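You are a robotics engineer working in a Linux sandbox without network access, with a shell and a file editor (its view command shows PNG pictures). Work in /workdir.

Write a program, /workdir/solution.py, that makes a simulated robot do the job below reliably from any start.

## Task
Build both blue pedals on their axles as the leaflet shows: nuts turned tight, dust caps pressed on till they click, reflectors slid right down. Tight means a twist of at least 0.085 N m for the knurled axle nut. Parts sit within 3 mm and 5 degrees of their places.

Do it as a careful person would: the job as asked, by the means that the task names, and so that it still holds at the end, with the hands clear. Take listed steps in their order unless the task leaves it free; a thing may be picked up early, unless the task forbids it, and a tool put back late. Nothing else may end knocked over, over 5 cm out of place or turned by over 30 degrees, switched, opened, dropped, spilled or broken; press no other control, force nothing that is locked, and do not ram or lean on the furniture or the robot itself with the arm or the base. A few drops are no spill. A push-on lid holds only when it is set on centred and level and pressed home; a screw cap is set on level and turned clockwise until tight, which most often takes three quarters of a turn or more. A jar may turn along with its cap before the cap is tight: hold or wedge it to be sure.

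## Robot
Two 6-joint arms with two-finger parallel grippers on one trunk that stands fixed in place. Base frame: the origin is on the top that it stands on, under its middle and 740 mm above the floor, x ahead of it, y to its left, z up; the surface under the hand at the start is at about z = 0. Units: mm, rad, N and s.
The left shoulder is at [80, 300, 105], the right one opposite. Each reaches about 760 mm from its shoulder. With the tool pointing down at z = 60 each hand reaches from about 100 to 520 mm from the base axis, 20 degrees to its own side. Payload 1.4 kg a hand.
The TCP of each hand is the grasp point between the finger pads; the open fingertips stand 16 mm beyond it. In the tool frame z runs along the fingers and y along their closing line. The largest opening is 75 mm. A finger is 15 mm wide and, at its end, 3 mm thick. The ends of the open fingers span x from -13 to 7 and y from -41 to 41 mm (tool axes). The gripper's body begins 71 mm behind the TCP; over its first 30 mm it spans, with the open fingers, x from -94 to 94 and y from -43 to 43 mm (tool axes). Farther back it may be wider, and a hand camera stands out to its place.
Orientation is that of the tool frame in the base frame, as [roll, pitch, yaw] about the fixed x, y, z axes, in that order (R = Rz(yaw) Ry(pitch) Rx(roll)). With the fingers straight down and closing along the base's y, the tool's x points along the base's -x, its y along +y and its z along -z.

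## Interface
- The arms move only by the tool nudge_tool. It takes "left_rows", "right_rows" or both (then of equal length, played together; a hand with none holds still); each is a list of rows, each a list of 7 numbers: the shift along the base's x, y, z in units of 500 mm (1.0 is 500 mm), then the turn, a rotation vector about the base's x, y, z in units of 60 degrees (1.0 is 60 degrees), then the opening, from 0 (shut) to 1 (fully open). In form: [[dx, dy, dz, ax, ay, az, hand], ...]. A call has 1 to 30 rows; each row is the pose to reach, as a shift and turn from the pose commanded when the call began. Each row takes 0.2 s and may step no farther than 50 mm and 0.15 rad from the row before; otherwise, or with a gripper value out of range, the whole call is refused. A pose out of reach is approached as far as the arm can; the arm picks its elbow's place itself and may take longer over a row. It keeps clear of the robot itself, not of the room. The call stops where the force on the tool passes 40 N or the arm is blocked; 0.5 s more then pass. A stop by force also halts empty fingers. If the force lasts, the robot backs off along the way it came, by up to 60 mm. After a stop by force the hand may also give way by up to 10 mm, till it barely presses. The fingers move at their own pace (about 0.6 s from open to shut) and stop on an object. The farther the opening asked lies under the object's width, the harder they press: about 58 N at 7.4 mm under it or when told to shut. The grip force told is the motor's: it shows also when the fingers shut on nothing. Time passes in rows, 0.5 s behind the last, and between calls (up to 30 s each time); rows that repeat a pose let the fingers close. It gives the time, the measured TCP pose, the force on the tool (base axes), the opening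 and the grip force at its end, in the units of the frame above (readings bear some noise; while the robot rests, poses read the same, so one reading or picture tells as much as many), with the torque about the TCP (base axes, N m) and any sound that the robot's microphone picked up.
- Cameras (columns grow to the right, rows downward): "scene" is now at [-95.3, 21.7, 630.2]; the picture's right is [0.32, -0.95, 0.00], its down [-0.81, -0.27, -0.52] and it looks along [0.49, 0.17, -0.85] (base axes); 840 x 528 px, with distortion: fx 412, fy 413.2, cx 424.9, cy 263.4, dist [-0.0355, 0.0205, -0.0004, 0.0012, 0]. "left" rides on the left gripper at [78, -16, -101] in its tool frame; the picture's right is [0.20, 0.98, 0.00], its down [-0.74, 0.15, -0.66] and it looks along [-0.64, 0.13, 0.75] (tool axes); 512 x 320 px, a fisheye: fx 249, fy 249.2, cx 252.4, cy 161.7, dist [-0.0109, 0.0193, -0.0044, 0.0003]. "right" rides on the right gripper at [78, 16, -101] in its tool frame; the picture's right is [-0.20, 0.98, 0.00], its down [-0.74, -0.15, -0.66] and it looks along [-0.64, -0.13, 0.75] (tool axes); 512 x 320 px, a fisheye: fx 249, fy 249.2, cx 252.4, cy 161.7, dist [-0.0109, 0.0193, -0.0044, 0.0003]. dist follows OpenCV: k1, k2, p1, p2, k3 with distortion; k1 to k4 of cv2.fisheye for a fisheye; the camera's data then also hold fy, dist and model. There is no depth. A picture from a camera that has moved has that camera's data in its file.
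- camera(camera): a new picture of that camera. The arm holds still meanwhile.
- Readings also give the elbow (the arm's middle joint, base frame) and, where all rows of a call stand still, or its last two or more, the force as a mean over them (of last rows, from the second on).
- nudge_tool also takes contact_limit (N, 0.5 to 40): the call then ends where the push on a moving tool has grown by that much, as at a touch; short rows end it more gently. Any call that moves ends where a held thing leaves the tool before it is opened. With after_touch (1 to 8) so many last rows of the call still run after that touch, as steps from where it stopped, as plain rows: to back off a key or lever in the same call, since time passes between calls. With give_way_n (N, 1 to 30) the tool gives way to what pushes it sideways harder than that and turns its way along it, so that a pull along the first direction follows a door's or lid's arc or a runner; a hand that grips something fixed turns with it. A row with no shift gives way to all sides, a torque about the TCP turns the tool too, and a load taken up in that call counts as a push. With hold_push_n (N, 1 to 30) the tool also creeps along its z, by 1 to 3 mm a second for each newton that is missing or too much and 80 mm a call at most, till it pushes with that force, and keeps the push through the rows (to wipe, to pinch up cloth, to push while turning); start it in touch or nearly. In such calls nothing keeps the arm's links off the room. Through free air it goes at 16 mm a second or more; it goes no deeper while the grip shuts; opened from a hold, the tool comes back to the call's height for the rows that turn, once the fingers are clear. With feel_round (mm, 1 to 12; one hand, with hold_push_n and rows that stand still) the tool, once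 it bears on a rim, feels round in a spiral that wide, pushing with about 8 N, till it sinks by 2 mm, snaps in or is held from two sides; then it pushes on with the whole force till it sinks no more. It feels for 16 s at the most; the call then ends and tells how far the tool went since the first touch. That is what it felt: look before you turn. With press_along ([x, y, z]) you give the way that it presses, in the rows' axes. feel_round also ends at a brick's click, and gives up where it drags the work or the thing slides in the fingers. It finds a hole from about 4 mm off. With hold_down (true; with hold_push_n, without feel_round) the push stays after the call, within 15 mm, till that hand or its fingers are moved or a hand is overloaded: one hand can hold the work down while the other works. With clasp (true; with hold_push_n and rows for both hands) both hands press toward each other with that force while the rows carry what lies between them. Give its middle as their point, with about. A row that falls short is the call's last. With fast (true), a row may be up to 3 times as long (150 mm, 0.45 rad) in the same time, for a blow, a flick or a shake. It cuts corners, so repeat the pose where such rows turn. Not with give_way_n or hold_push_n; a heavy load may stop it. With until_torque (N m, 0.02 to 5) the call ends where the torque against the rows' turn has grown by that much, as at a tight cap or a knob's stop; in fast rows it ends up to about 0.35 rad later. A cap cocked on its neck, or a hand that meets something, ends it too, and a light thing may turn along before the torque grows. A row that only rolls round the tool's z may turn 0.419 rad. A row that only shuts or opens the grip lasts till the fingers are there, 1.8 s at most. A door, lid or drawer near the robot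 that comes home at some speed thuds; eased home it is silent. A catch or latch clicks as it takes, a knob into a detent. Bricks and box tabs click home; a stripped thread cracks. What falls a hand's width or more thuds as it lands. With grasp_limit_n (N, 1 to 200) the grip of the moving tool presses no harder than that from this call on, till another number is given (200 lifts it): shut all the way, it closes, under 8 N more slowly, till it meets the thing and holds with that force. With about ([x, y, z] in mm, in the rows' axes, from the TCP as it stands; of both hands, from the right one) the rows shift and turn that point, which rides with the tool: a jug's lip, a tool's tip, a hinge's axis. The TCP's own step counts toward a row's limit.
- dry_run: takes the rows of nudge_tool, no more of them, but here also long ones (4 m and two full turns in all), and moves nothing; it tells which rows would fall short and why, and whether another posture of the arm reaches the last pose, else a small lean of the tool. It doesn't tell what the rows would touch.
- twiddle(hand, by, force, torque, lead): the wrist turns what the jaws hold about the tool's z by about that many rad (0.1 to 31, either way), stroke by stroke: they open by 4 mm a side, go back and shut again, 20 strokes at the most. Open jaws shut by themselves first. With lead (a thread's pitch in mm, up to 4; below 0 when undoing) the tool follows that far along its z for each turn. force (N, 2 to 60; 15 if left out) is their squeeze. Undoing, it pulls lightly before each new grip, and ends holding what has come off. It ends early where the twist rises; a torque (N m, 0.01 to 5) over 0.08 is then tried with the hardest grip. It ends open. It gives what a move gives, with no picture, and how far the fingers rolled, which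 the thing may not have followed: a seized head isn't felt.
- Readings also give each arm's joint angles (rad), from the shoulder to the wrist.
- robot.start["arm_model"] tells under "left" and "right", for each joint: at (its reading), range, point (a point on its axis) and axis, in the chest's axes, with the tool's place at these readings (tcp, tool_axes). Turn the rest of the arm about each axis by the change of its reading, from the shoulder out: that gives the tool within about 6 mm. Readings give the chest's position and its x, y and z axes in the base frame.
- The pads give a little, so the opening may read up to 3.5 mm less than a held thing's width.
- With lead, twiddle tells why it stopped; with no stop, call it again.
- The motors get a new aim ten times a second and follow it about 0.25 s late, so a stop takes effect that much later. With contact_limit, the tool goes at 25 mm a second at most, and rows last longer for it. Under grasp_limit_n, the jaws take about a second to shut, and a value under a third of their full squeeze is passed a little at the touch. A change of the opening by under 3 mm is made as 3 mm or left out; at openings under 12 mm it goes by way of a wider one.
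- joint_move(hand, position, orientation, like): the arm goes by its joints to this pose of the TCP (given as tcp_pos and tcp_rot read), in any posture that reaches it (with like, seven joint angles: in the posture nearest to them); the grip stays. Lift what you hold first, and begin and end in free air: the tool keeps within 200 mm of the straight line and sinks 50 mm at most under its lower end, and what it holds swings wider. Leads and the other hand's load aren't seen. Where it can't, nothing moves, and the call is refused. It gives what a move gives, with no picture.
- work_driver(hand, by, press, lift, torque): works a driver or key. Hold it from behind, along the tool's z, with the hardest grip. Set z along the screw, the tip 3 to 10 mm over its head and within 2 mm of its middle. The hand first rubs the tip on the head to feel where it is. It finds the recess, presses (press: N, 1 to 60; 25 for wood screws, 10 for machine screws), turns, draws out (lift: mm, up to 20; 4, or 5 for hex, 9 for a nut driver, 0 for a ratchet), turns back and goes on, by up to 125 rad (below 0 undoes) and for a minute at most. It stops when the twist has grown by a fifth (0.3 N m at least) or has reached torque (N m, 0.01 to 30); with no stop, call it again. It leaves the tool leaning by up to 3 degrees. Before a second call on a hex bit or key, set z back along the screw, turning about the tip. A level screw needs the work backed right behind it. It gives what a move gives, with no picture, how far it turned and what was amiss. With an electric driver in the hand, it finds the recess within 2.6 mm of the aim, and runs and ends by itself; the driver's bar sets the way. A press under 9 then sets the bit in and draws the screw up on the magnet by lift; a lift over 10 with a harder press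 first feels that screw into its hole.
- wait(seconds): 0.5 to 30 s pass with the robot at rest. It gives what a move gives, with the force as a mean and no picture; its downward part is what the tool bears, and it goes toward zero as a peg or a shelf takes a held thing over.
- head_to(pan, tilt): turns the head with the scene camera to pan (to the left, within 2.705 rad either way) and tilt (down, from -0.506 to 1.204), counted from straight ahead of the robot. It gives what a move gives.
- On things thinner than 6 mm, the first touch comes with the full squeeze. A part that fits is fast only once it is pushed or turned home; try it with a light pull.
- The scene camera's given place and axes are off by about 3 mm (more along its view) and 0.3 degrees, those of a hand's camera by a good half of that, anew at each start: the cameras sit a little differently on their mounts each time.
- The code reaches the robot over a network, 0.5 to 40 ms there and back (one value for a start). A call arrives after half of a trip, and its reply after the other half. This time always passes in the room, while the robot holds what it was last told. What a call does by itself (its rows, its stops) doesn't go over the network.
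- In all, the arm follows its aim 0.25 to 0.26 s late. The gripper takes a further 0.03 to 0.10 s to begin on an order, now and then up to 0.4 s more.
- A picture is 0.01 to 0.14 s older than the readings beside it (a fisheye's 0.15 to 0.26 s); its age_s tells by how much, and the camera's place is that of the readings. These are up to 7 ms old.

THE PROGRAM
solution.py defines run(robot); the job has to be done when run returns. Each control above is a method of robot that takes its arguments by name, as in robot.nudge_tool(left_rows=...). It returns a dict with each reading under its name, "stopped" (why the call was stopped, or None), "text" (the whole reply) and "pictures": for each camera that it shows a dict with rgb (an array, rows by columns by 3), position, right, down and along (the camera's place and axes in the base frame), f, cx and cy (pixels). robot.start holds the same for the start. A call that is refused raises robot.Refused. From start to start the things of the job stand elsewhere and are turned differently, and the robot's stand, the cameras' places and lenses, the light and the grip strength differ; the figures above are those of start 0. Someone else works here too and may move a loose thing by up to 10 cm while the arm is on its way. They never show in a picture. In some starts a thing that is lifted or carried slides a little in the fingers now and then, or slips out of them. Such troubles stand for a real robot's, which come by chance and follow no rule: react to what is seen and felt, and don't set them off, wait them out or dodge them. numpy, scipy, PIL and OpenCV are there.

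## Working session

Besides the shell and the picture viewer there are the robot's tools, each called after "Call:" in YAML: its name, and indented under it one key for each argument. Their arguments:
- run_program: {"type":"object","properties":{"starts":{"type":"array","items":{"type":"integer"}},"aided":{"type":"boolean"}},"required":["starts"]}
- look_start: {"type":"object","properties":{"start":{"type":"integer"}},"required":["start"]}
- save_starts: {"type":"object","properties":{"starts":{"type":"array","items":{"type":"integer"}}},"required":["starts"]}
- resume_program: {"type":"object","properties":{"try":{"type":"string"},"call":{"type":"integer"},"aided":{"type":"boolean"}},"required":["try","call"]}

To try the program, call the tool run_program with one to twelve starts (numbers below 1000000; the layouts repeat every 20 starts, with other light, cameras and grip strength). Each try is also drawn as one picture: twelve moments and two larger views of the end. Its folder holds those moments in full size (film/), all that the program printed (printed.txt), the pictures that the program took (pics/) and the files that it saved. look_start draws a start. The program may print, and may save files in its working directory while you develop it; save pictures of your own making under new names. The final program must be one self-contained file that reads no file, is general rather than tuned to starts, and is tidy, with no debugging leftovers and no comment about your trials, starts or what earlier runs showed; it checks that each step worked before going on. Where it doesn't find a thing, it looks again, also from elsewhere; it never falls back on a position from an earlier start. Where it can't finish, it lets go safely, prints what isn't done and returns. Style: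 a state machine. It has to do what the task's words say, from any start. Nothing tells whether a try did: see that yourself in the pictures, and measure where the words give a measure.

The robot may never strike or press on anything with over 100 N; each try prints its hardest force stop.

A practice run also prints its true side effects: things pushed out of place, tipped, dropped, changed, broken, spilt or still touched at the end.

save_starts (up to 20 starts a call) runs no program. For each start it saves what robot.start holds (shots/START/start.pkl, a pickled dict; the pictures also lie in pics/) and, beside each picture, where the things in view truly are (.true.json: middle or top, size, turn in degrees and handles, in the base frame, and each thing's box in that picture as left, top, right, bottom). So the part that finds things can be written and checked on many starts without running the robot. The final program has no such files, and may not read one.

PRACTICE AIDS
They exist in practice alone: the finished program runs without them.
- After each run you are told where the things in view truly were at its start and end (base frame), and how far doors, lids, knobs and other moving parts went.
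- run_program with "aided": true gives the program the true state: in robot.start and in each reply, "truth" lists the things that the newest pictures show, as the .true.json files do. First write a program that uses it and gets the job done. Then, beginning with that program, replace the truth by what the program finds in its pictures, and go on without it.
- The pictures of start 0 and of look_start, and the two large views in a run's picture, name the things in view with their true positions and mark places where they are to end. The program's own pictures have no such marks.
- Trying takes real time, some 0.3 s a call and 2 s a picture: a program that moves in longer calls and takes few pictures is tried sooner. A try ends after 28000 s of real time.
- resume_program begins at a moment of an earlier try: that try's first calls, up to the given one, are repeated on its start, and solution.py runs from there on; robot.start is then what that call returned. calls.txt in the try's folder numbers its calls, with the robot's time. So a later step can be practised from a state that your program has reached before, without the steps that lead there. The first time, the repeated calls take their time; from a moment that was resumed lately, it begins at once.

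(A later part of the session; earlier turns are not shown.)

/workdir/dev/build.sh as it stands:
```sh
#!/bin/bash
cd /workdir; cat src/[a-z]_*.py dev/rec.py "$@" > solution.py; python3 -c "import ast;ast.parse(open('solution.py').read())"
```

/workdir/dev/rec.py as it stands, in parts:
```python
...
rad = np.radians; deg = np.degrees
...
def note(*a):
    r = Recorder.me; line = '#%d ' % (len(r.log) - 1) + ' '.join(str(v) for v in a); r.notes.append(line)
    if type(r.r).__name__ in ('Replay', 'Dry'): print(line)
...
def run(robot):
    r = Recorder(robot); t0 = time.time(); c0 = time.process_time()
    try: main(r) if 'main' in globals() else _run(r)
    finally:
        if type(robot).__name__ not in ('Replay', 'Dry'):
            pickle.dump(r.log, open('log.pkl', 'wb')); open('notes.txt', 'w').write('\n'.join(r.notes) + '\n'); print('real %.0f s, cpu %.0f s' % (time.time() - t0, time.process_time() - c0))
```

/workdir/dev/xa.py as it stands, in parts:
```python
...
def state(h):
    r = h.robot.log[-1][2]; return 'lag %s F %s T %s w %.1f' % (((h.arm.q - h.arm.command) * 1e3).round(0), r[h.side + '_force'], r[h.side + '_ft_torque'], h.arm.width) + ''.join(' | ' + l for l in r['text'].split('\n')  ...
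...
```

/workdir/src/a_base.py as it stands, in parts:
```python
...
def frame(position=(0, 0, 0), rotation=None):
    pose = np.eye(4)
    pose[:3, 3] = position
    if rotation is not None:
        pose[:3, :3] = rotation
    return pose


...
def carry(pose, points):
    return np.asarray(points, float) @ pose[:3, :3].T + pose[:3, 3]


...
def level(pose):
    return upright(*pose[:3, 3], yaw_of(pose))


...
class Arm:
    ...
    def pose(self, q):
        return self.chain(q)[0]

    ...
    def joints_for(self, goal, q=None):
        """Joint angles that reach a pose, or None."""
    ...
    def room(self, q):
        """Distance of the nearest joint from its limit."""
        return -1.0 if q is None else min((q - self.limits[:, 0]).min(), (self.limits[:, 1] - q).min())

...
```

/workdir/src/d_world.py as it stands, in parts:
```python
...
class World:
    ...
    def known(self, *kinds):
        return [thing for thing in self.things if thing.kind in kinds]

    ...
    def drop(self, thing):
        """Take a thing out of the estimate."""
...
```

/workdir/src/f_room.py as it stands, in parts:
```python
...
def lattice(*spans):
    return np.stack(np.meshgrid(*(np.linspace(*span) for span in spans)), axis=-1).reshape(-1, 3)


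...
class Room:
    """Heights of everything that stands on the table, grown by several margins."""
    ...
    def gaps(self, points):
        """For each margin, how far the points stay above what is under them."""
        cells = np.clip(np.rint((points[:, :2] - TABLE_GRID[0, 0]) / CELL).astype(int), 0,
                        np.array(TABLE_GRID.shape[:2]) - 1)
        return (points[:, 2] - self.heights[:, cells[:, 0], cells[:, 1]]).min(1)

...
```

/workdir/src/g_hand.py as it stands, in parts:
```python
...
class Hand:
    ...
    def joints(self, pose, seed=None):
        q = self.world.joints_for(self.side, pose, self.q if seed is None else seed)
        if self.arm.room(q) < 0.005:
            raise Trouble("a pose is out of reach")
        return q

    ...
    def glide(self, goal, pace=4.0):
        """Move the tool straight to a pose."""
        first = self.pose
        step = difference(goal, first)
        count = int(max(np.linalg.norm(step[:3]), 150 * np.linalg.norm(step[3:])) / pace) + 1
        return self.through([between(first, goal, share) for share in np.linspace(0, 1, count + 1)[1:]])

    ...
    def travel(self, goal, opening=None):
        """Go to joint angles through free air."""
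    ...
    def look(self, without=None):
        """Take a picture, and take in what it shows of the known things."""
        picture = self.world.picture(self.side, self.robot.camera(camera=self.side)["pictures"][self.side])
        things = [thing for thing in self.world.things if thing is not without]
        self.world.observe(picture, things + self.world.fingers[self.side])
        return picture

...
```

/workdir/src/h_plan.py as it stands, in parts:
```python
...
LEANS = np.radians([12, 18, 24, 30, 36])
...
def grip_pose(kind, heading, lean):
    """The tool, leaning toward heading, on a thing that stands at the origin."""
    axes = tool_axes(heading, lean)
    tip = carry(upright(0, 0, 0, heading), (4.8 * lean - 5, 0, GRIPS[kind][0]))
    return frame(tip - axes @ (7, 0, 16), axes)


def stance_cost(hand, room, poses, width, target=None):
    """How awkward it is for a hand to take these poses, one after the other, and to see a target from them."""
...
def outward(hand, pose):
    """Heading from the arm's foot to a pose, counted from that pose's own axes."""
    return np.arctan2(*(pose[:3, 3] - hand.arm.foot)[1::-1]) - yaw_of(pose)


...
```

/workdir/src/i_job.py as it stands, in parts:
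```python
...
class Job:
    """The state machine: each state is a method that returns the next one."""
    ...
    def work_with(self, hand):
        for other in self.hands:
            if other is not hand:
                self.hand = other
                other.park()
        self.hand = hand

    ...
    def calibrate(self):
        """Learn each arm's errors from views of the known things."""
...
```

```bash
cd /workdir && export OMP_NUM_THREADS=1 OPENBLAS_NUM_THREADS=1 && cat dev/sim.py && cat dev/dry.py && (timeout 250 python3 dev/sim.py 0 2>&1 | tail -8)
```

```text
"""A dry robot without contacts or pictures, to catch slips of the pen."""
import sys,pickle,os,numpy as np
g={}; exec(compile(''.join(open(f).read() for f in sorted(__import__('glob').glob('/workdir/src/[a-z]_*.py'))+['/workdir/dev/rec.py','/workdir/dev/dry.py']+sys.argv[2:]),'solution.py','exec'),g); G=type('G',(),g)
S=int(sys.argv[1]) if len(sys.argv)>1 else 0
L=pickle.load(open(f'/workdir/runs/00{8+S//10}_start{S}/log.pkl','rb')); R=g['Rotation']
class Dry:
    Refused=ValueError
    def __init__(s):
        s.start=L[0]['rep']; s.A={h:g['Arm'](s.start,h) for h in('left','right')}; s.w={h:75. for h in s.A}
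        if g.get('PREFIX'):
            P=pickle.load(open('/workdir/runs/%s/log.pkl'%g['PREFIX'][0],'rb'))
            last=[p[2] for p in P[:g['PREFIX'][1]+1] if 'left_tcp_pos' in p[2]][-1]
            for a in s.A.values(): a.read(last); a.command=a.q.copy()
    def rep(s):
        r=dict(s.start); r['stopped']=None; r['text']=''
        for h,a in s.A.items():
            T=a.pose(a.q); r[h+'_tcp_pos']=T[:3,3]; r[h+'_tcp_rot']=R.from_matrix(T[:3,:3]).as_euler('xyz'); r[h+'_joint angles']=np.insert(a.q,2,0); r[h+'_width']=s.w[h]
        return r
    def go(s,a,T):
        a.command=a.joints_for(T,a.command); assert a.room(a.command)>=0,('limit',a.command); a.q=np.clip(a.q,a.command+a.SAG-a.friction(a.q),a.command+a.SAG+a.friction(a.q))
    def joint_move(s,hand,position,orientation,like=None):
        s.go(s.A[hand],g['frame'](position,R.from_euler('xyz',orientation).as_matrix())); return s.rep()
    def nudge_tool(s,**k):
        for h,a in s.A.items():
            if h+'_rows' in k:
                M=np.array([[0]*7]+k[h+'_rows']); d=np.diff(M,axis=0); assert len(M)<=31 and np.linalg.norm(d[:,:3],axis=1).max()*500<50 and np.linalg.norm(d[:,3:6],axis=1).max()*1.047<.15
                T=a.pose(a.command)
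                for m in M[1:]: s.go(a,g['frame'](T[:3,3]+m[:3]*500,g['turn'](m[3:6]*np.pi/3)@T[:3,:3])); s.w[h]=max(m[6]*75,float(os.environ.get('W',20)))
        return s.rep()
    def dry_run(s,**k): Dry.count+=1; return dict(text='')
    count=0
    def camera(s,camera):
        if camera=='scene': return L[9]['rep']
        p=dict(s.start['pictures'][camera]); p['rgb']=p['rgb']*0+100; return dict(pictures={camera:p})
    def __getattr__(s,n): return lambda *a,**k:s.rep()
os.chdir('/tmp'); g['run'](Dry()); print('dry run ok, dry_run calls',Dry.count)
World.seek = lambda *a, **k: True
World.observe = lambda w, p, T, least=.45, f=World.observe: f(w, p, T, least) if p.name == 'scene' else {}
Hand.grips = lambda s, t: True
def _p(h, goal, force): h.sounds.append('snap')
Hand.press = _p
_th = Hand.through
def th(h, poses):
    r = dict(_th(h, poses)); r[h.side + '_ft_torque'] = [0, 0, 0.3 if h.arm.opening == 0 else 0]; r[h.side + '_ft_torque'][2] *= any(t.kind == 'nut' and 100 < h.world.pose(t)[2, 3] < 121 and np.linalg.norm(h.world.pose(t)[:2, 3] - h.pose[:2, 3]) < 30 for t in h.world.things); return r
Hand.through = th
#840    glide to z 141.4 miss [0.  0.1 0. ] F [-0.2, 0.6, -1.1] w 20.0
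#841    glide to z 121.4 miss [0.1 0.2 0. ] F [-0.2, 0.6, -1.1] w 20.0
#841 == release 
#841    open [-0.01, -0.02, 0.0] grip 0.0 20.0
#843 == check 
#844 == finish 
Both pedals are built.
dry run ok, dry_run calls 320
```

```bash
cd /workdir && cat src/c_shapes.py && sed -n 1,362p src/d_world.py
```

```text
# ---------------------------------------------------------------- the things of the job

AXLE_SPACING, AXLE_TOP, SHOULDER, COLLAR = 70.0, 128.0, 106.0, 34.0
SLOT_SPACING = 37.2
RACK_PLACES = {"red": [(-110, 13), (110, 13)], "green": [(-165, 13), (165, 13)],
               "reflector": [(-54, 5), (-18, 5), (18, 5), (54, 5)]}
# kind: height of the fingertips above its foot, and its width between the fingers
GRIPS = {"red": (-1.5, 22.0), "green": (1.0, 19.0), "body": (66.5, 26.3), "nut": (2.0, 18.0), "cap": (6.0, 27.0),
         "reflector": (30.0, 7.0)}
PADS = np.array([2.0, 0.0, 12.0])
OBLONG = ("body", "reflector")
BOARDS = ("jig", "rack")


def finger_shape(sign):
    rings = ((16, -3.6, 2.7), (6, -13.0, 4.55), (-10, -25.1, 7.4), (-48, -53.0, 23.5))
    blade = [Hull([(x, sign * y, z) for z, far, thick in rings[i:i + 2] for x in (7, far) for y in (0, thick)])
             for i in range(3)]
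    root = [Box(-20, sign * 11, 60, 30, -75, -48), Box(-20, -sign * 10, 62, 65, -75, -61)]
    return Shape(blade + root, [(blade[:2], "wood", FALLS)])


def jig_shape():
    ends = (-AXLE_SPACING, AXLE_SPACING)
    collars = [Rod(x, 0, 15.0, 19.4, COLLAR) for x in ends]
    shafts = [Rod(x, 0, 12.0, COLLAR, SHOULDER) for x in ends]
    tips = [Rod(x, 0, 7.8, SHOULDER, AXLE_TOP) for x in ends]
    posts = [Box(x, y, 12.1, 5.6, 19.4, 49.9) for x in (-107.1, 107.1) for y in (-18.3, 18.3)]
    screws = np.vstack([circle(x, y, 20.4, 3.7) for x in (-121.1, 0, 121.1) for y in (-22.9, 22.9)])
    screws[:, 6] /= 2
    marks = [(rectangle(0, 0, 19.4, 259.8, 63.7), "wood", RISES), (screws, "blue", RISES)]
    marks += [(rectangle(*post.middle[:2], 49.9, 12.1, 5.6), "wood", RISES) for post in posts]
    return Shape([Box(0, 0, 259.8, 63.7, 0, 19.4)] + collars + shafts + tips + posts,
                 [(collars, "wood", FALLS), (tips, "wood", CHANGES)], marks)


def rack_shape():
    stands = [Rod(x, 0, 14, 0, z) for x, z in RACK_PLACES["red"] + RACK_PLACES["green"]]
    marks = [(rectangle(0, 0, 5.0, 370, 35.7), "wood", RISES), (rectangle(0, 0, 23.7, 150, 36), "wood", RISES)]
    return Shape([Box(0, 0, 370, 35.7, 0, 5.0), Box(0, 0, 150, 36, 0, 23.7)] + stands, [], marks)


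def body_shape():
    solids = [Rod(0, 0, 28.0, 0, 10.5), Rod(0, 0, 19.6, 10.5, 70.1), Rod(0, 0, 26.3, 70.1, 78.0),
              Box(0, 0, 60.8, 15.6, 0.7, 7.7), Box(0, 0, 60.8, 15.6, 56.6, 64.0)]
    solids += [Box(x, 0, 12.6, 23.7, 0.8, 64.1) for x in (-36.7, 36.7)]
    slots = [(rectangle(x, 0, 64.1, 8.0, 16.7), "light", FALLS) for x in (-SLOT_SPACING, SLOT_SPACING)]
    return Shape(solids, [(solids, "blue", RISES)], [(circle(0, 0, 75.4, 5.7), "light", FALLS)] + slots)


def bearing_shape(colour, diameter, height, seal, bore):
    marks = [(circle(0, 0, height, seal), channel, STRIPE) for channel in (colour, "dark")]
    marks += [(circle(0, 0, height - 0.8, bore), "steel", FALLS)]
    return Shape([Rod(0, 0, diameter, 0, height)], [], marks)


def nut_shape():
    rim, bore = circle(0, 0, 10.9, 8.55), circle(0, 0, 10.6, 3.9)
    marks = [(rim, "steel", RISES), (rim, "wood", CHANGES), (bore, "steel", FALLS), (bore, "light", FALLS)]
    far_marks = [(circle(0, 0, 10.2, 8.45), "steel", RISES), (circle(0, 0, 9.9, 3.7), "light", FALLS)]
    return Shape([Rod(0, 0, 17.1, 0, 10.9)], [], marks, far_marks)


def cap_shape():
    solids = [Rod(0, 0, 26.3, 0, 19.3)]
    return Shape(solids, [(solids, "wood", FALLS)])


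def reflector_shape():
    rings = ((0, 2.5, 6.8), (2.5, 3.5, 7.9), (61.5, 3.5, 7.9), (64, 2.5, 6.8))
    solids = [Hull([(i * x, j * y, z) for z, x, y in rings for i in (-1, 1) for j in (-1, 1)])]
    top, channels = rectangle(0, 0, 64, 5.0, 13.6), ("orange", "wood")
    return Shape(solids, [(solids, channel, RISES) for channel in channels],
                 [(top, channel, CHANGES) for channel in channels])


FINGERS = {sign: finger_shape(sign) for sign in (-1, 1)}
SHAPES = {"jig": jig_shape(), "rack": rack_shape(), "body": body_shape(), "nut": nut_shape(), "cap": cap_shape(),
          "red": bearing_shape("red", 22, 8, 8.62, 6.15), "green": bearing_shape("green", 19, 7, 6.72, 4.1),
          "reflector": reflector_shape()}


# ---------------------------------------------------------------- what is known of the room

class Thing:
    """A shape at a pose on its carrier: the table (None), a hand (its side) or another thing."""

    def __init__(self, kind, shape=None, carrier=None):
        self.kind, self.shape, self.base, self.carrier = kind, shape or SHAPES[kind], frame(), carrier


class Edges:
    """Edge samples of several things in one picture."""

    def __init__(self, table):
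        self.points, self.tangents, self.weights = table[:, :3], table[:, 3:6], table[:, 6]
        self.channels, self.kinds, self.owners = table[:, 7:].astype(int).T
        self.count = len(table)

    def values(self, picture, pixels, blur=0.0):
        """Each sample's own channel at its row of pixels."""
        values = np.zeros(pixels.shape[:2], np.float32)
        for index, channel in enumerate(Picture.CHANNELS):
            chosen = self.channels == index
            if chosen.any():
                values[chosen] = sampled(picture.plane(channel, blur), pixels[chosen])
        return values

    def best_channel(self, values):
        """A point that is sought in several channels counts by the best of them."""
        same = np.unique(np.c_[self.points, self.owners], axis=0, return_inverse=True)[1].ravel()
        best = np.zeros(self.count)
        np.maximum.at(best, same, values)
        return best[same]

    def responses(self, step, stripe):
        kinds = self.kinds[:, None]
        return np.select([kinds == STRIPE, kinds == CHANGES], [stripe, 0.7 * np.abs(step)], kinds * step)


class World:
    """One Gaussian estimate of the arms' errors, the cameras' mounts and the things' poses."""

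    ARM_ERRORS = {"zero": ([0.0] * 6, [0.02, 0.015, 0.025, 0.04, 0.035, 0.04]),
                  "flex": ([0, 0.0008, 0.002, 0.003, 0, 0], [1e-6, 0.0005, 0.001, 0.003, 1e-6, 1e-6]),
                  "play": (Arm.BACKLASH, [0.0012, 0.0007, 0.0006, 0.001, 0.001, 0.0009]),
                  "foot": ([5.0, 0, -2, 0, -0.01, 0], [6, 4, 4, 0.008, 0.012, 0.001]),
                  "mount": ([0.0] * 6, [1.8, 1.8, 2.5, 0.003, 0.003, 0.003]),
                  "slack": ([0.0] * 6, [0.0012, 0.0007, 0.0008, 0.0012, 0.0012, 0.0012])}
    CONTRAST = 22.0

    def __init__(self, start):
        self.arms = {side: Arm(start, side) for side in SIDES}
        self.x, self.covariance, self.blocks = np.zeros(0), np.zeros((0, 0)), {}
        self.things, self.mounts, self.fingers, self.table_colours = [], {}, {}, {}
        self.clutter, self.misses = 0.0, []
        self.forget("scene", [3, 3, 4, 0.005, 0.005, 0.005])
        for side, arm in self.arms.items():
            for name, (mean, spread) in self.ARM_ERRORS.items():
                self.forget((side, name), spread, mean)
            self.mounts[side] = inverse(arm.pose(arm.q)) @ Picture(side, start["pictures"][side]).told
            self.fingers[side] = [Thing("finger", FINGERS[sign], side) for sign in (-1, 1)]

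    # ---- the estimate

    def forget(self, key, spread, mean=0.0):
        """Start a block of six unknowns afresh."""
        if key not in self.blocks:
            self.blocks[key] = np.arange(6) + len(self.x)
            self.x, self.covariance = np.pad(self.x, (0, 6)), np.pad(self.covariance, (0, 6))
        block = self.blocks[key]
        self.x[block] = mean
        self.covariance[block], self.covariance[:, block] = 0, 0
        self.covariance[block, block] = np.square(spread) + 1e-12

    def loosen(self, key, spread, about=np.eye(4)):
        """Allow for an unknown shift and turn, along and about the axes of a frame on the thing."""
        axes, block = about[:3, :3], self.blocks[key]
        modes = np.block([[axes, np.cross(about[:3, 3], axes.T).T], [np.zeros((3, 3)), axes]]) * spread
        self.covariance[np.ix_(block, block)] += modes @ modes.T

    def moved(self, side, turned):
        """The small errors of the joints change as these turn."""
        block, spread = self.blocks[side, "slack"], np.array(self.ARM_ERRORS["slack"][1])
        kept = np.exp(-np.minimum(np.abs(turned) / 0.03, 0.12) - np.abs(turned).max() / 0.4)
        self.x[block] *= kept
        self.covariance[block] *= kept[:, None]
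        self.covariance[:, block] *= kept
        self.loosen((side, "slack"), spread * np.sqrt(1 - kept ** 2))

    def read(self, side, reply, commands=()):
        """Take in an arm's readings after a call."""
        arm, before = self.arms[side], self.arms[side].q
        arm.read(reply)
        arm.take_up_play(before, commands)
        self.moved(side, arm.q - before)

    def known(self, *kinds):
        return [thing for thing in self.things if thing.kind in kinds]

    def refuted(self, kind, places):
        """Whether a hand has twice failed to find this kind of thing at these places."""
        return sum(np.linalg.norm(places - place, axis=-1) < 10 for other, place in self.misses if other == kind) > 1

    def put(self, thing, base, spread, carrier=None):
        thing.base, thing.carrier = base, carrier
        self.forget(thing, spread)
        if thing not in self.things:
            self.things.append(thing)
        return thing

    def drop(self, thing):
        """Take a thing out of the estimate."""
        if thing in self.things:
            self.things.remove(thing)
            block = self.blocks.pop(thing)
            self.x = np.delete(self.x, block)
            self.covariance = np.delete(np.delete(self.covariance, block, 0), block, 1)
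            self.blocks = {key: other - 6 * (other > block[0]) for key, other in self.blocks.items()}

    # ---- poses

    def foot(self, side, x):
        place = self.arms[side].foot
        return frame(place) @ nudged(x[self.blocks[side, "foot"]]) @ frame(-place)

    def joint_errors(self, side, q, x):
        zero, flex, slack = (x[self.blocks[side, name]] for name in ("zero", "flex", "slack"))
        return zero + slack + flex * self.arms[side].weight_torque(q)

    def angles(self, side, x=None):
        """The angles of an arm's links: its readings, and the play of its joints."""
        return self.arms[side].q + self.arms[side].play * (self.x if x is None else x)[self.blocks[side, "play"]]

    def tool_at(self, side, q, x=None):
        """True pose of the tool at these angles."""
        x = self.x if x is None else x
        return self.foot(side, x) @ self.arms[side].pose(q + self.joint_errors(side, q, x))

    def joints_for(self, side, goal, seed=None):
        """Angles at which the tool truly has this pose, or None."""
        q = self.arms[side].joints_for(inverse(self.foot(side, self.x)) @ goal, seed)
        if q is None:
            return None
        return q - self.joint_errors(side, q - self.joint_errors(side, q, self.x), self.x)

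    def pose(self, what, x=None):
        """Pose of the table (None), a hand, a thing or the camera that took a picture."""
        x = self.x if x is None else x
        if what is None:
            return frame()
        if isinstance(what, str):
            return self.tool_at(what, self.angles(what, x), x)
        if isinstance(what, Thing):
            own = nudged(x[self.blocks[what]]) if what in self.blocks else frame()
            return self.pose(what.carrier, x) @ what.base @ own
        if what.name == "scene":
            return what.told @ nudged(x[self.blocks["scene"]])
        return self.pose(what.name, x) @ self.mount(what.name, x)

    def mount(self, side, x=None):
        return self.mounts[side] @ nudged((self.x if x is None else x)[self.blocks[side, "mount"]])

    def slopes(self, what, known):
        """How the pose of something shifts and turns with each unknown."""
        if what in known:
            return known[what]
        slopes, pose = np.zeros((6, len(self.x))), self.pose(what)
        keys, carrier = [], None
        if isinstance(what, str):
            keys = [(what, name) for name in self.ARM_ERRORS if name != "mount"]
        elif isinstance(what, Thing):
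            keys, carrier = [what] * (what in self.blocks), what.carrier
        elif what is not None:
            keys, carrier = (["scene"], None) if what.name == "scene" else ([(what.name, "mount")], what.name)
        if carrier is not None:
            slopes += self.slopes(carrier, known)
            slopes[:3] += np.cross(slopes[3:].T, pose[:3, 3] - self.pose(carrier)[:3, 3]).T
        for index in (index for key in keys for index in self.blocks[key]):
            x = self.x.copy()
            x[index] += 1e-6
            other = self.pose(what, x)
            spin = other[:3, :3] @ pose[:3, :3].T
            slopes[:, index] = np.r_[other[:3, 3] - pose[:3, 3], spin[2, 1], spin[0, 2], spin[1, 0]] * 1e6
        known[what] = slopes
        return slopes

    # ---- seeing

    def picture(self, name, data):
        picture = Picture(name, data)
        for side in SIDES:
            for finger, sign in zip(self.fingers[side], (-1, 1)):
                finger.base = frame((0, sign * self.arms[side].width / 2, 0))
        grid = np.mgrid[150:500:14, -250:330:14, 0:1].reshape(3, -1).T
        camera = self.pose(picture)
        pixels = picture.pixels(carry(inverse(camera), grid))
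        pixels = pixels[picture.shows(pixels, 20)]
        pixels = pixels[np.isinf(self.depth(picture, picture.rays(pixels), self.x))]
        if len(pixels) > 150:
            self.table_colours[name] = np.median(sampled(picture.rgb, pixels[None])[0], axis=0)
        picture.balance(self.table_colours.get(name, Picture.TABLE))
        return picture

    def depth(self, picture, rays, x, things=None):
        """How far rays of a camera go till they meet a known thing."""
        camera, depth = self.pose(picture, x), np.full(len(rays), np.inf)
        for thing in (self.things if things is None else things) + self.fingers.get(picture.name, []):
            view = inverse(self.pose(thing, x)) @ camera
            depth = np.minimum(depth, thing.shape.hit(view[:3, 3], rays @ view[:3, :3].T))
        return depth

    @staticmethod
    def projected(picture, view, points, tangents):
        """Pixels of edge points, and the way in across each edge."""
        pixels = picture.pixels(carry(view, points))
        along = unit(picture.pixels(carry(view, points + 0.05 * tangents)) - pixels)
        return pixels, np.c_[along[:, 1], -along[:, 0]]

    def edges(self, picture, things, x):
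        """The edge samples that a picture should show of these things."""
        tables, rays, needs = [np.zeros((0, 10))], [np.zeros((0, 3, 3))], [np.zeros((0, 3))]
        probes = np.array([-2.2, 0.35, 2.2, -0.35])[:, None]
        for owner, thing in enumerate(things):
            shape, view = thing.shape, inverse(self.pose(picture, x)) @ self.pose(thing, x)
            eye = inverse(view)[:3, 3]
            groups = [(np.vstack([solid.trace(eye) for solid in solids]), channel, kind, solids)
                      for solids, channel, kind in shape.outlines]
            marks = shape.far_marks if np.linalg.norm(eye) > 0.8 * picture.focal[0] else shape.marks
            groups += [(loop[unit(eye - loop[:, :3])[:, 2] > 0.2], channel, kind, None)
                       for loop, channel, kind in marks]
            for table, channel, kind, solids in groups:
                pixels, inward = self.projected(picture, view, table[:, :3], table[:, 3:6])
                shown = picture.shows(pixels)
                table, pixels, inward = table[shown], pixels[shown], inward[shown]
                fan = picture.rays((pixels[:, None] + probes * inward[:, None]).reshape(-1, 2))
                far = np.linalg.norm(table[:, :3] - eye, axis=1)
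                need, fan = far[:, None] * [0.96, 0.985, 0.96], fan.reshape(-1, 4, 3)
                if solids:
                    own = shape.hit(eye, fan.reshape(-1, 3) @ view[:3, :3], solids).reshape(-1, 4)
                    flip = np.isfinite(own[:, 0])
                    table[flip, 3:6] *= -1
                    own[flip], fan[flip] = own[flip][:, [2, 3, 0, 1]], fan[flip][:, [2, 3, 0, 1]]
                    need[:, 1:] = own[:, 1:3] - 0.5
                    rim = (np.isfinite(own) == [False, True, True, False]).all(1)
                    table, fan, need = table[rim], fan[rim], need[rim]
                labels = (list(Picture.CHANNELS).index(channel), kind, owner)
                tables.append(np.c_[table, np.tile(labels, (len(table), 1))])
                rays.append(fan[:, :3])
                needs.append(need)
        depth = self.depth(picture, np.vstack(rays).reshape(-1, 3), x).reshape(-1, 3)
        return Edges(np.vstack(tables)[(depth > np.vstack(needs)).all(1)])

    def linearised(self, picture, things, edges, x, known):
        """Pixels of edge samples, the way in, their range, and their slopes by each unknown."""
        camera = self.pose(picture, x)
        pixels, inward = np.zeros((2, edges.count, 2))
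        ranges, slopes = np.zeros(edges.count), np.zeros((edges.count, 2, len(x)))
        for owner, thing in enumerate(things):
            own, pose = edges.owners == owner, self.pose(thing, x)
            pixels[own], inward[own] = self.projected(picture, inverse(camera) @ pose,
                                                      edges.points[own], edges.tangents[own])
            points = carry(pose, edges.points[own])
            ranges[own] = np.linalg.norm(points - camera[:3, 3], axis=1)
            gradient = np.stack([picture.pixels(carry(inverse(camera), points + step)) - pixels[own]
                                 for step in np.eye(3) * 0.01], axis=2) * 100
            for what, origin, sign in ((thing, pose[:3, 3], 1), (picture, camera[:3, 3], -1)):
                lever = np.cross((points - origin)[:, None], gradient)
                slopes[own] += sign * np.concatenate([gradient, lever], axis=2) @ self.slopes(what, known)
        return pixels, inward, ranges, slopes

    def search(self, picture, edges, pixels, inward, slopes):
        """The likeliest of many random tries, from coarse to fine, in units of the spread."""
        share = edges.weights / edges.weights.sum()
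        rows = (slopes * np.sqrt(share)[:, None, None]).reshape(-1, slopes.shape[2])
        squares, modes = np.linalg.eigh(rows.T @ rows)
        sizes, modes = np.sqrt(np.abs(squares[:-9:-1])), modes.T[:-9:-1]
        if sizes[0] < 1.0:
            return np.zeros(slopes.shape[2])
        random, shifts = np.random.default_rng(0), (slopes @ modes.T).astype(np.float32)
        blur, best, spread = max(1.0, sizes[0] / 3.5), np.zeros((1, len(sizes))), np.full(len(sizes), 1.3)
        for _ in range(3 + 2 * int(np.log2(blur) + 0.7)):
            tries = np.vstack([best, best[random.integers(len(best), size=700)]
                               + random.normal(size=(700, len(sizes))) * spread * (sizes > blur / 5)])
            places = pixels[:, None] + (shifts @ tries.T.astype(np.float32)).transpose(0, 2, 1)
            outer, middle, inner = (edges.values(picture, places + step * (blur + 0.5) * inward[:, None],
                                                 round(blur * 0.8, 1)) for step in (-1, 0, 1))
            fits = edges.responses(inner - outer, 3 * (2 * middle - inner - outer)) / self.CONTRAST
            scores = 2.5 * edges.weights @ np.tanh(np.maximum(fits, -0.3)) - (tries ** 2).sum(1) / 2
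            best = tries[np.argsort(-scores)[:12]]
            spread, blur = np.minimum(0.6, 0.8 * blur / (sizes + 1e-9)), max(1.0, blur / 1.5)
        return best[0] @ modes

    def offsets(self, picture, edges, pixels, inward, reach):
        """How far in from each sample the picture has its edge, and how plainly."""
        steps = np.arange(-reach - 3, reach + 3.1, 0.5)
        line = pixels[:, None] + steps[:, None] * inward[:, None]
        along = (inward[:, ::-1] * [1, -1])[:, None]
        profile = sum(edges.values(picture, line + side * along) for side in (-1, 0, 1)) / 3
        response = edges.responses(6 * gaussian_filter1d(profile, 1.3, order=1),
                                   -30 * gaussian_filter1d(profile, 2.0, order=2)) / self.CONTRAST
        before, here, after = response[:, 5:-7], response[:, 6:-6], response[:, 7:-5]
        merit = np.where((here > before) & (here >= after), np.tanh(here / 1.5), 0)
        peak = np.arange(edges.count), (merit * np.exp(-(steps[6:-6] / reach) ** 2)).argmax(1)
        bend = np.minimum(before + after - 2 * here, -1e-6)
        offsets = (steps[6:-6] + 0.25 * (before - after) / bend)[peak]
        return np.clip(offsets, -reach, reach), np.clip(2.2 * merit[peak] - 0.25, 0, 1)

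    def fit(self, picture, things):
        """Fit things to a picture: the estimate, its covariance, and each thing's match and evidence."""
        z, information, known = np.zeros(len(self.x)), np.eye(len(self.x)), {}
        spread = np.sqrt(self.covariance.diagonal())[:, None]
        root = spread * np.linalg.cholesky(self.covariance / spread / spread.T + 1e-8 * information)
        match, evidence = np.zeros((2, len(things)))
        for reach in (None, 3.5, 2.5, 2.0):
            x = self.x + root @ z
            if reach != 2.0:
                edges = self.edges(picture, things, x)
            if edges.count < 4:
                return self.x, self.covariance, match * 0, evidence * 0
            pixels, inward, ranges, slopes = self.linearised(picture, things, edges, x, known)
            if reach is None:
                z = self.search(picture, edges, pixels, inward, slopes @ root)
                continue
            offsets, plain = self.offsets(picture, edges, pixels, inward, reach)
            rows = np.einsum("ij,ijk->ik", inward, slopes) @ root
            noise = np.hypot(0.25, 0.15 * picture.focal[0] / ranges)
            targets, misses = offsets + rows @ z, offsets
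            for scale in (reach, reach / 2, reach / 3.5):
                weights = edges.weights * plain / noise ** 2 / (1 + (misses / scale) ** 2) ** 2
                information = np.eye(len(z)) + rows.T @ (rows * weights[:, None])
                z = np.linalg.solve(information, rows.T @ (weights * targets))
                misses = targets - rows @ z
            evidence = np.bincount(edges.owners, edges.weights, len(things))
            hits = edges.best_channel(edges.weights * plain * np.exp(-(misses / (2.5 * noise)) ** 2))
            match = np.bincount(edges.owners, hits, len(things)) / (evidence + 1e-9)
        covariance = root @ np.linalg.solve(information, root.T)
        return self.x + root @ z, (covariance + covariance.T) / 2, match, evidence

    def observe(self, picture, things, least=0.45):
        """Take in what a picture shows of things; tells how well each one matched."""
        x, covariance, match, evidence = self.fit(picture, things)
        good = [thing for thing, value in zip(things, match) if value > least]
        if good and (evidence[match <= least] > 0).any():
            x, covariance, _, _ = self.fit(picture, good)
        if good:
            self.x, self.covariance = x, covariance
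        return dict(zip(things, zip(match, evidence)))

    def in_sight(self, picture, thing):
        return self.edges(picture, [thing], self.x).weights.sum() > 3

    def seek(self, picture, thing, spread, about=np.eye(4), gain=0.08, refine=True, least=0.4):
        """Fit one thing, as shifted if it then matches better by gain; tells whether it is seen."""
        least = max(least, 0.5 * (thing.kind == "body"))
        before = self.x, self.covariance.copy()
        *still, match, _ = self.fit(picture, [thing])
        self.loosen(thing, spread, about)
        *moved, better, evidence = self.fit(picture, [thing])
        has_moved = better[0] > max(least, match[0] + gain) and evidence[0] > 2
        self.x, self.covariance = moved if has_moved else still if refine and match[0] > least else before
        return has_moved or match[0] > least
```

```bash
cd /workdir && export OMP_NUM_THREADS=1 OPENBLAS_NUM_THREADS=1 && cat > dev/z3.py <<'EOF'

import os
def until(job, state, name):
    while state.__name__ != name: state = state()
    return state
def knock(job, thing, rng):
    w = job.world; room = Room(w, [thing]); P = level(w.pose(thing)); best = (np.inf,)
    for sign in (-1, 1):
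        area = carry(P, lattice((-43, 43, 20), (14 * sign, 95 * sign, 20), (1.5, 1.5, 1)))
        busy = 1.0 * (room.gaps(area)[0] < 0)
        for hand, lean, hd in product(job.hands, LEANS[:3], rad([0, 30, -30])):
            poses = [P @ frame((0, sign * y, z)) @ grip_pose('body', outward(hand, P) + hd, lean) for y, z in ((-30, 40), (-30, 3), (24, 3), (24, 40))]
            c = stance_cost(hand, room, poses, 0) + busy + 2 * rng.random()
            if c < best[0]: best = c, hand, poses
    if len(best) == 1: return
    _, hand, poses = best; job.work_with(hand); hand.travel(hand.joints(poses[0], w.joints_for(hand.side, poses[0])), 0); hand.look()
    for p in poses[1:]: hand.glide(p)
    w.drop(thing); note('KNOCKED', P[:3, 3], best[0])
def main(robot):
    n = int(os.getcwd().split('start')[-1].split('/')[0]) if 'start' in os.getcwd() else int(os.environ['N'])
    job = Job(robot); w = job.world
    if n >= 200: return job.run()
    rng = np.random.default_rng(n)
    until(job, job.unfold, 'choose'); job.calibrate(); job.steps = ['red', 'body']
    knock(job, w.known('body')[n % 2], rng); job.run()
EOF
N=170 timeout 250 python3 dev/sim.py 0 dev/z3.py 2>&1 | tail -4; dev/build.sh dev/z3.py
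```

```text
#325 == check 
#326 == finish 
Both pedals are built.
dry run ok, dry_run calls 202
```

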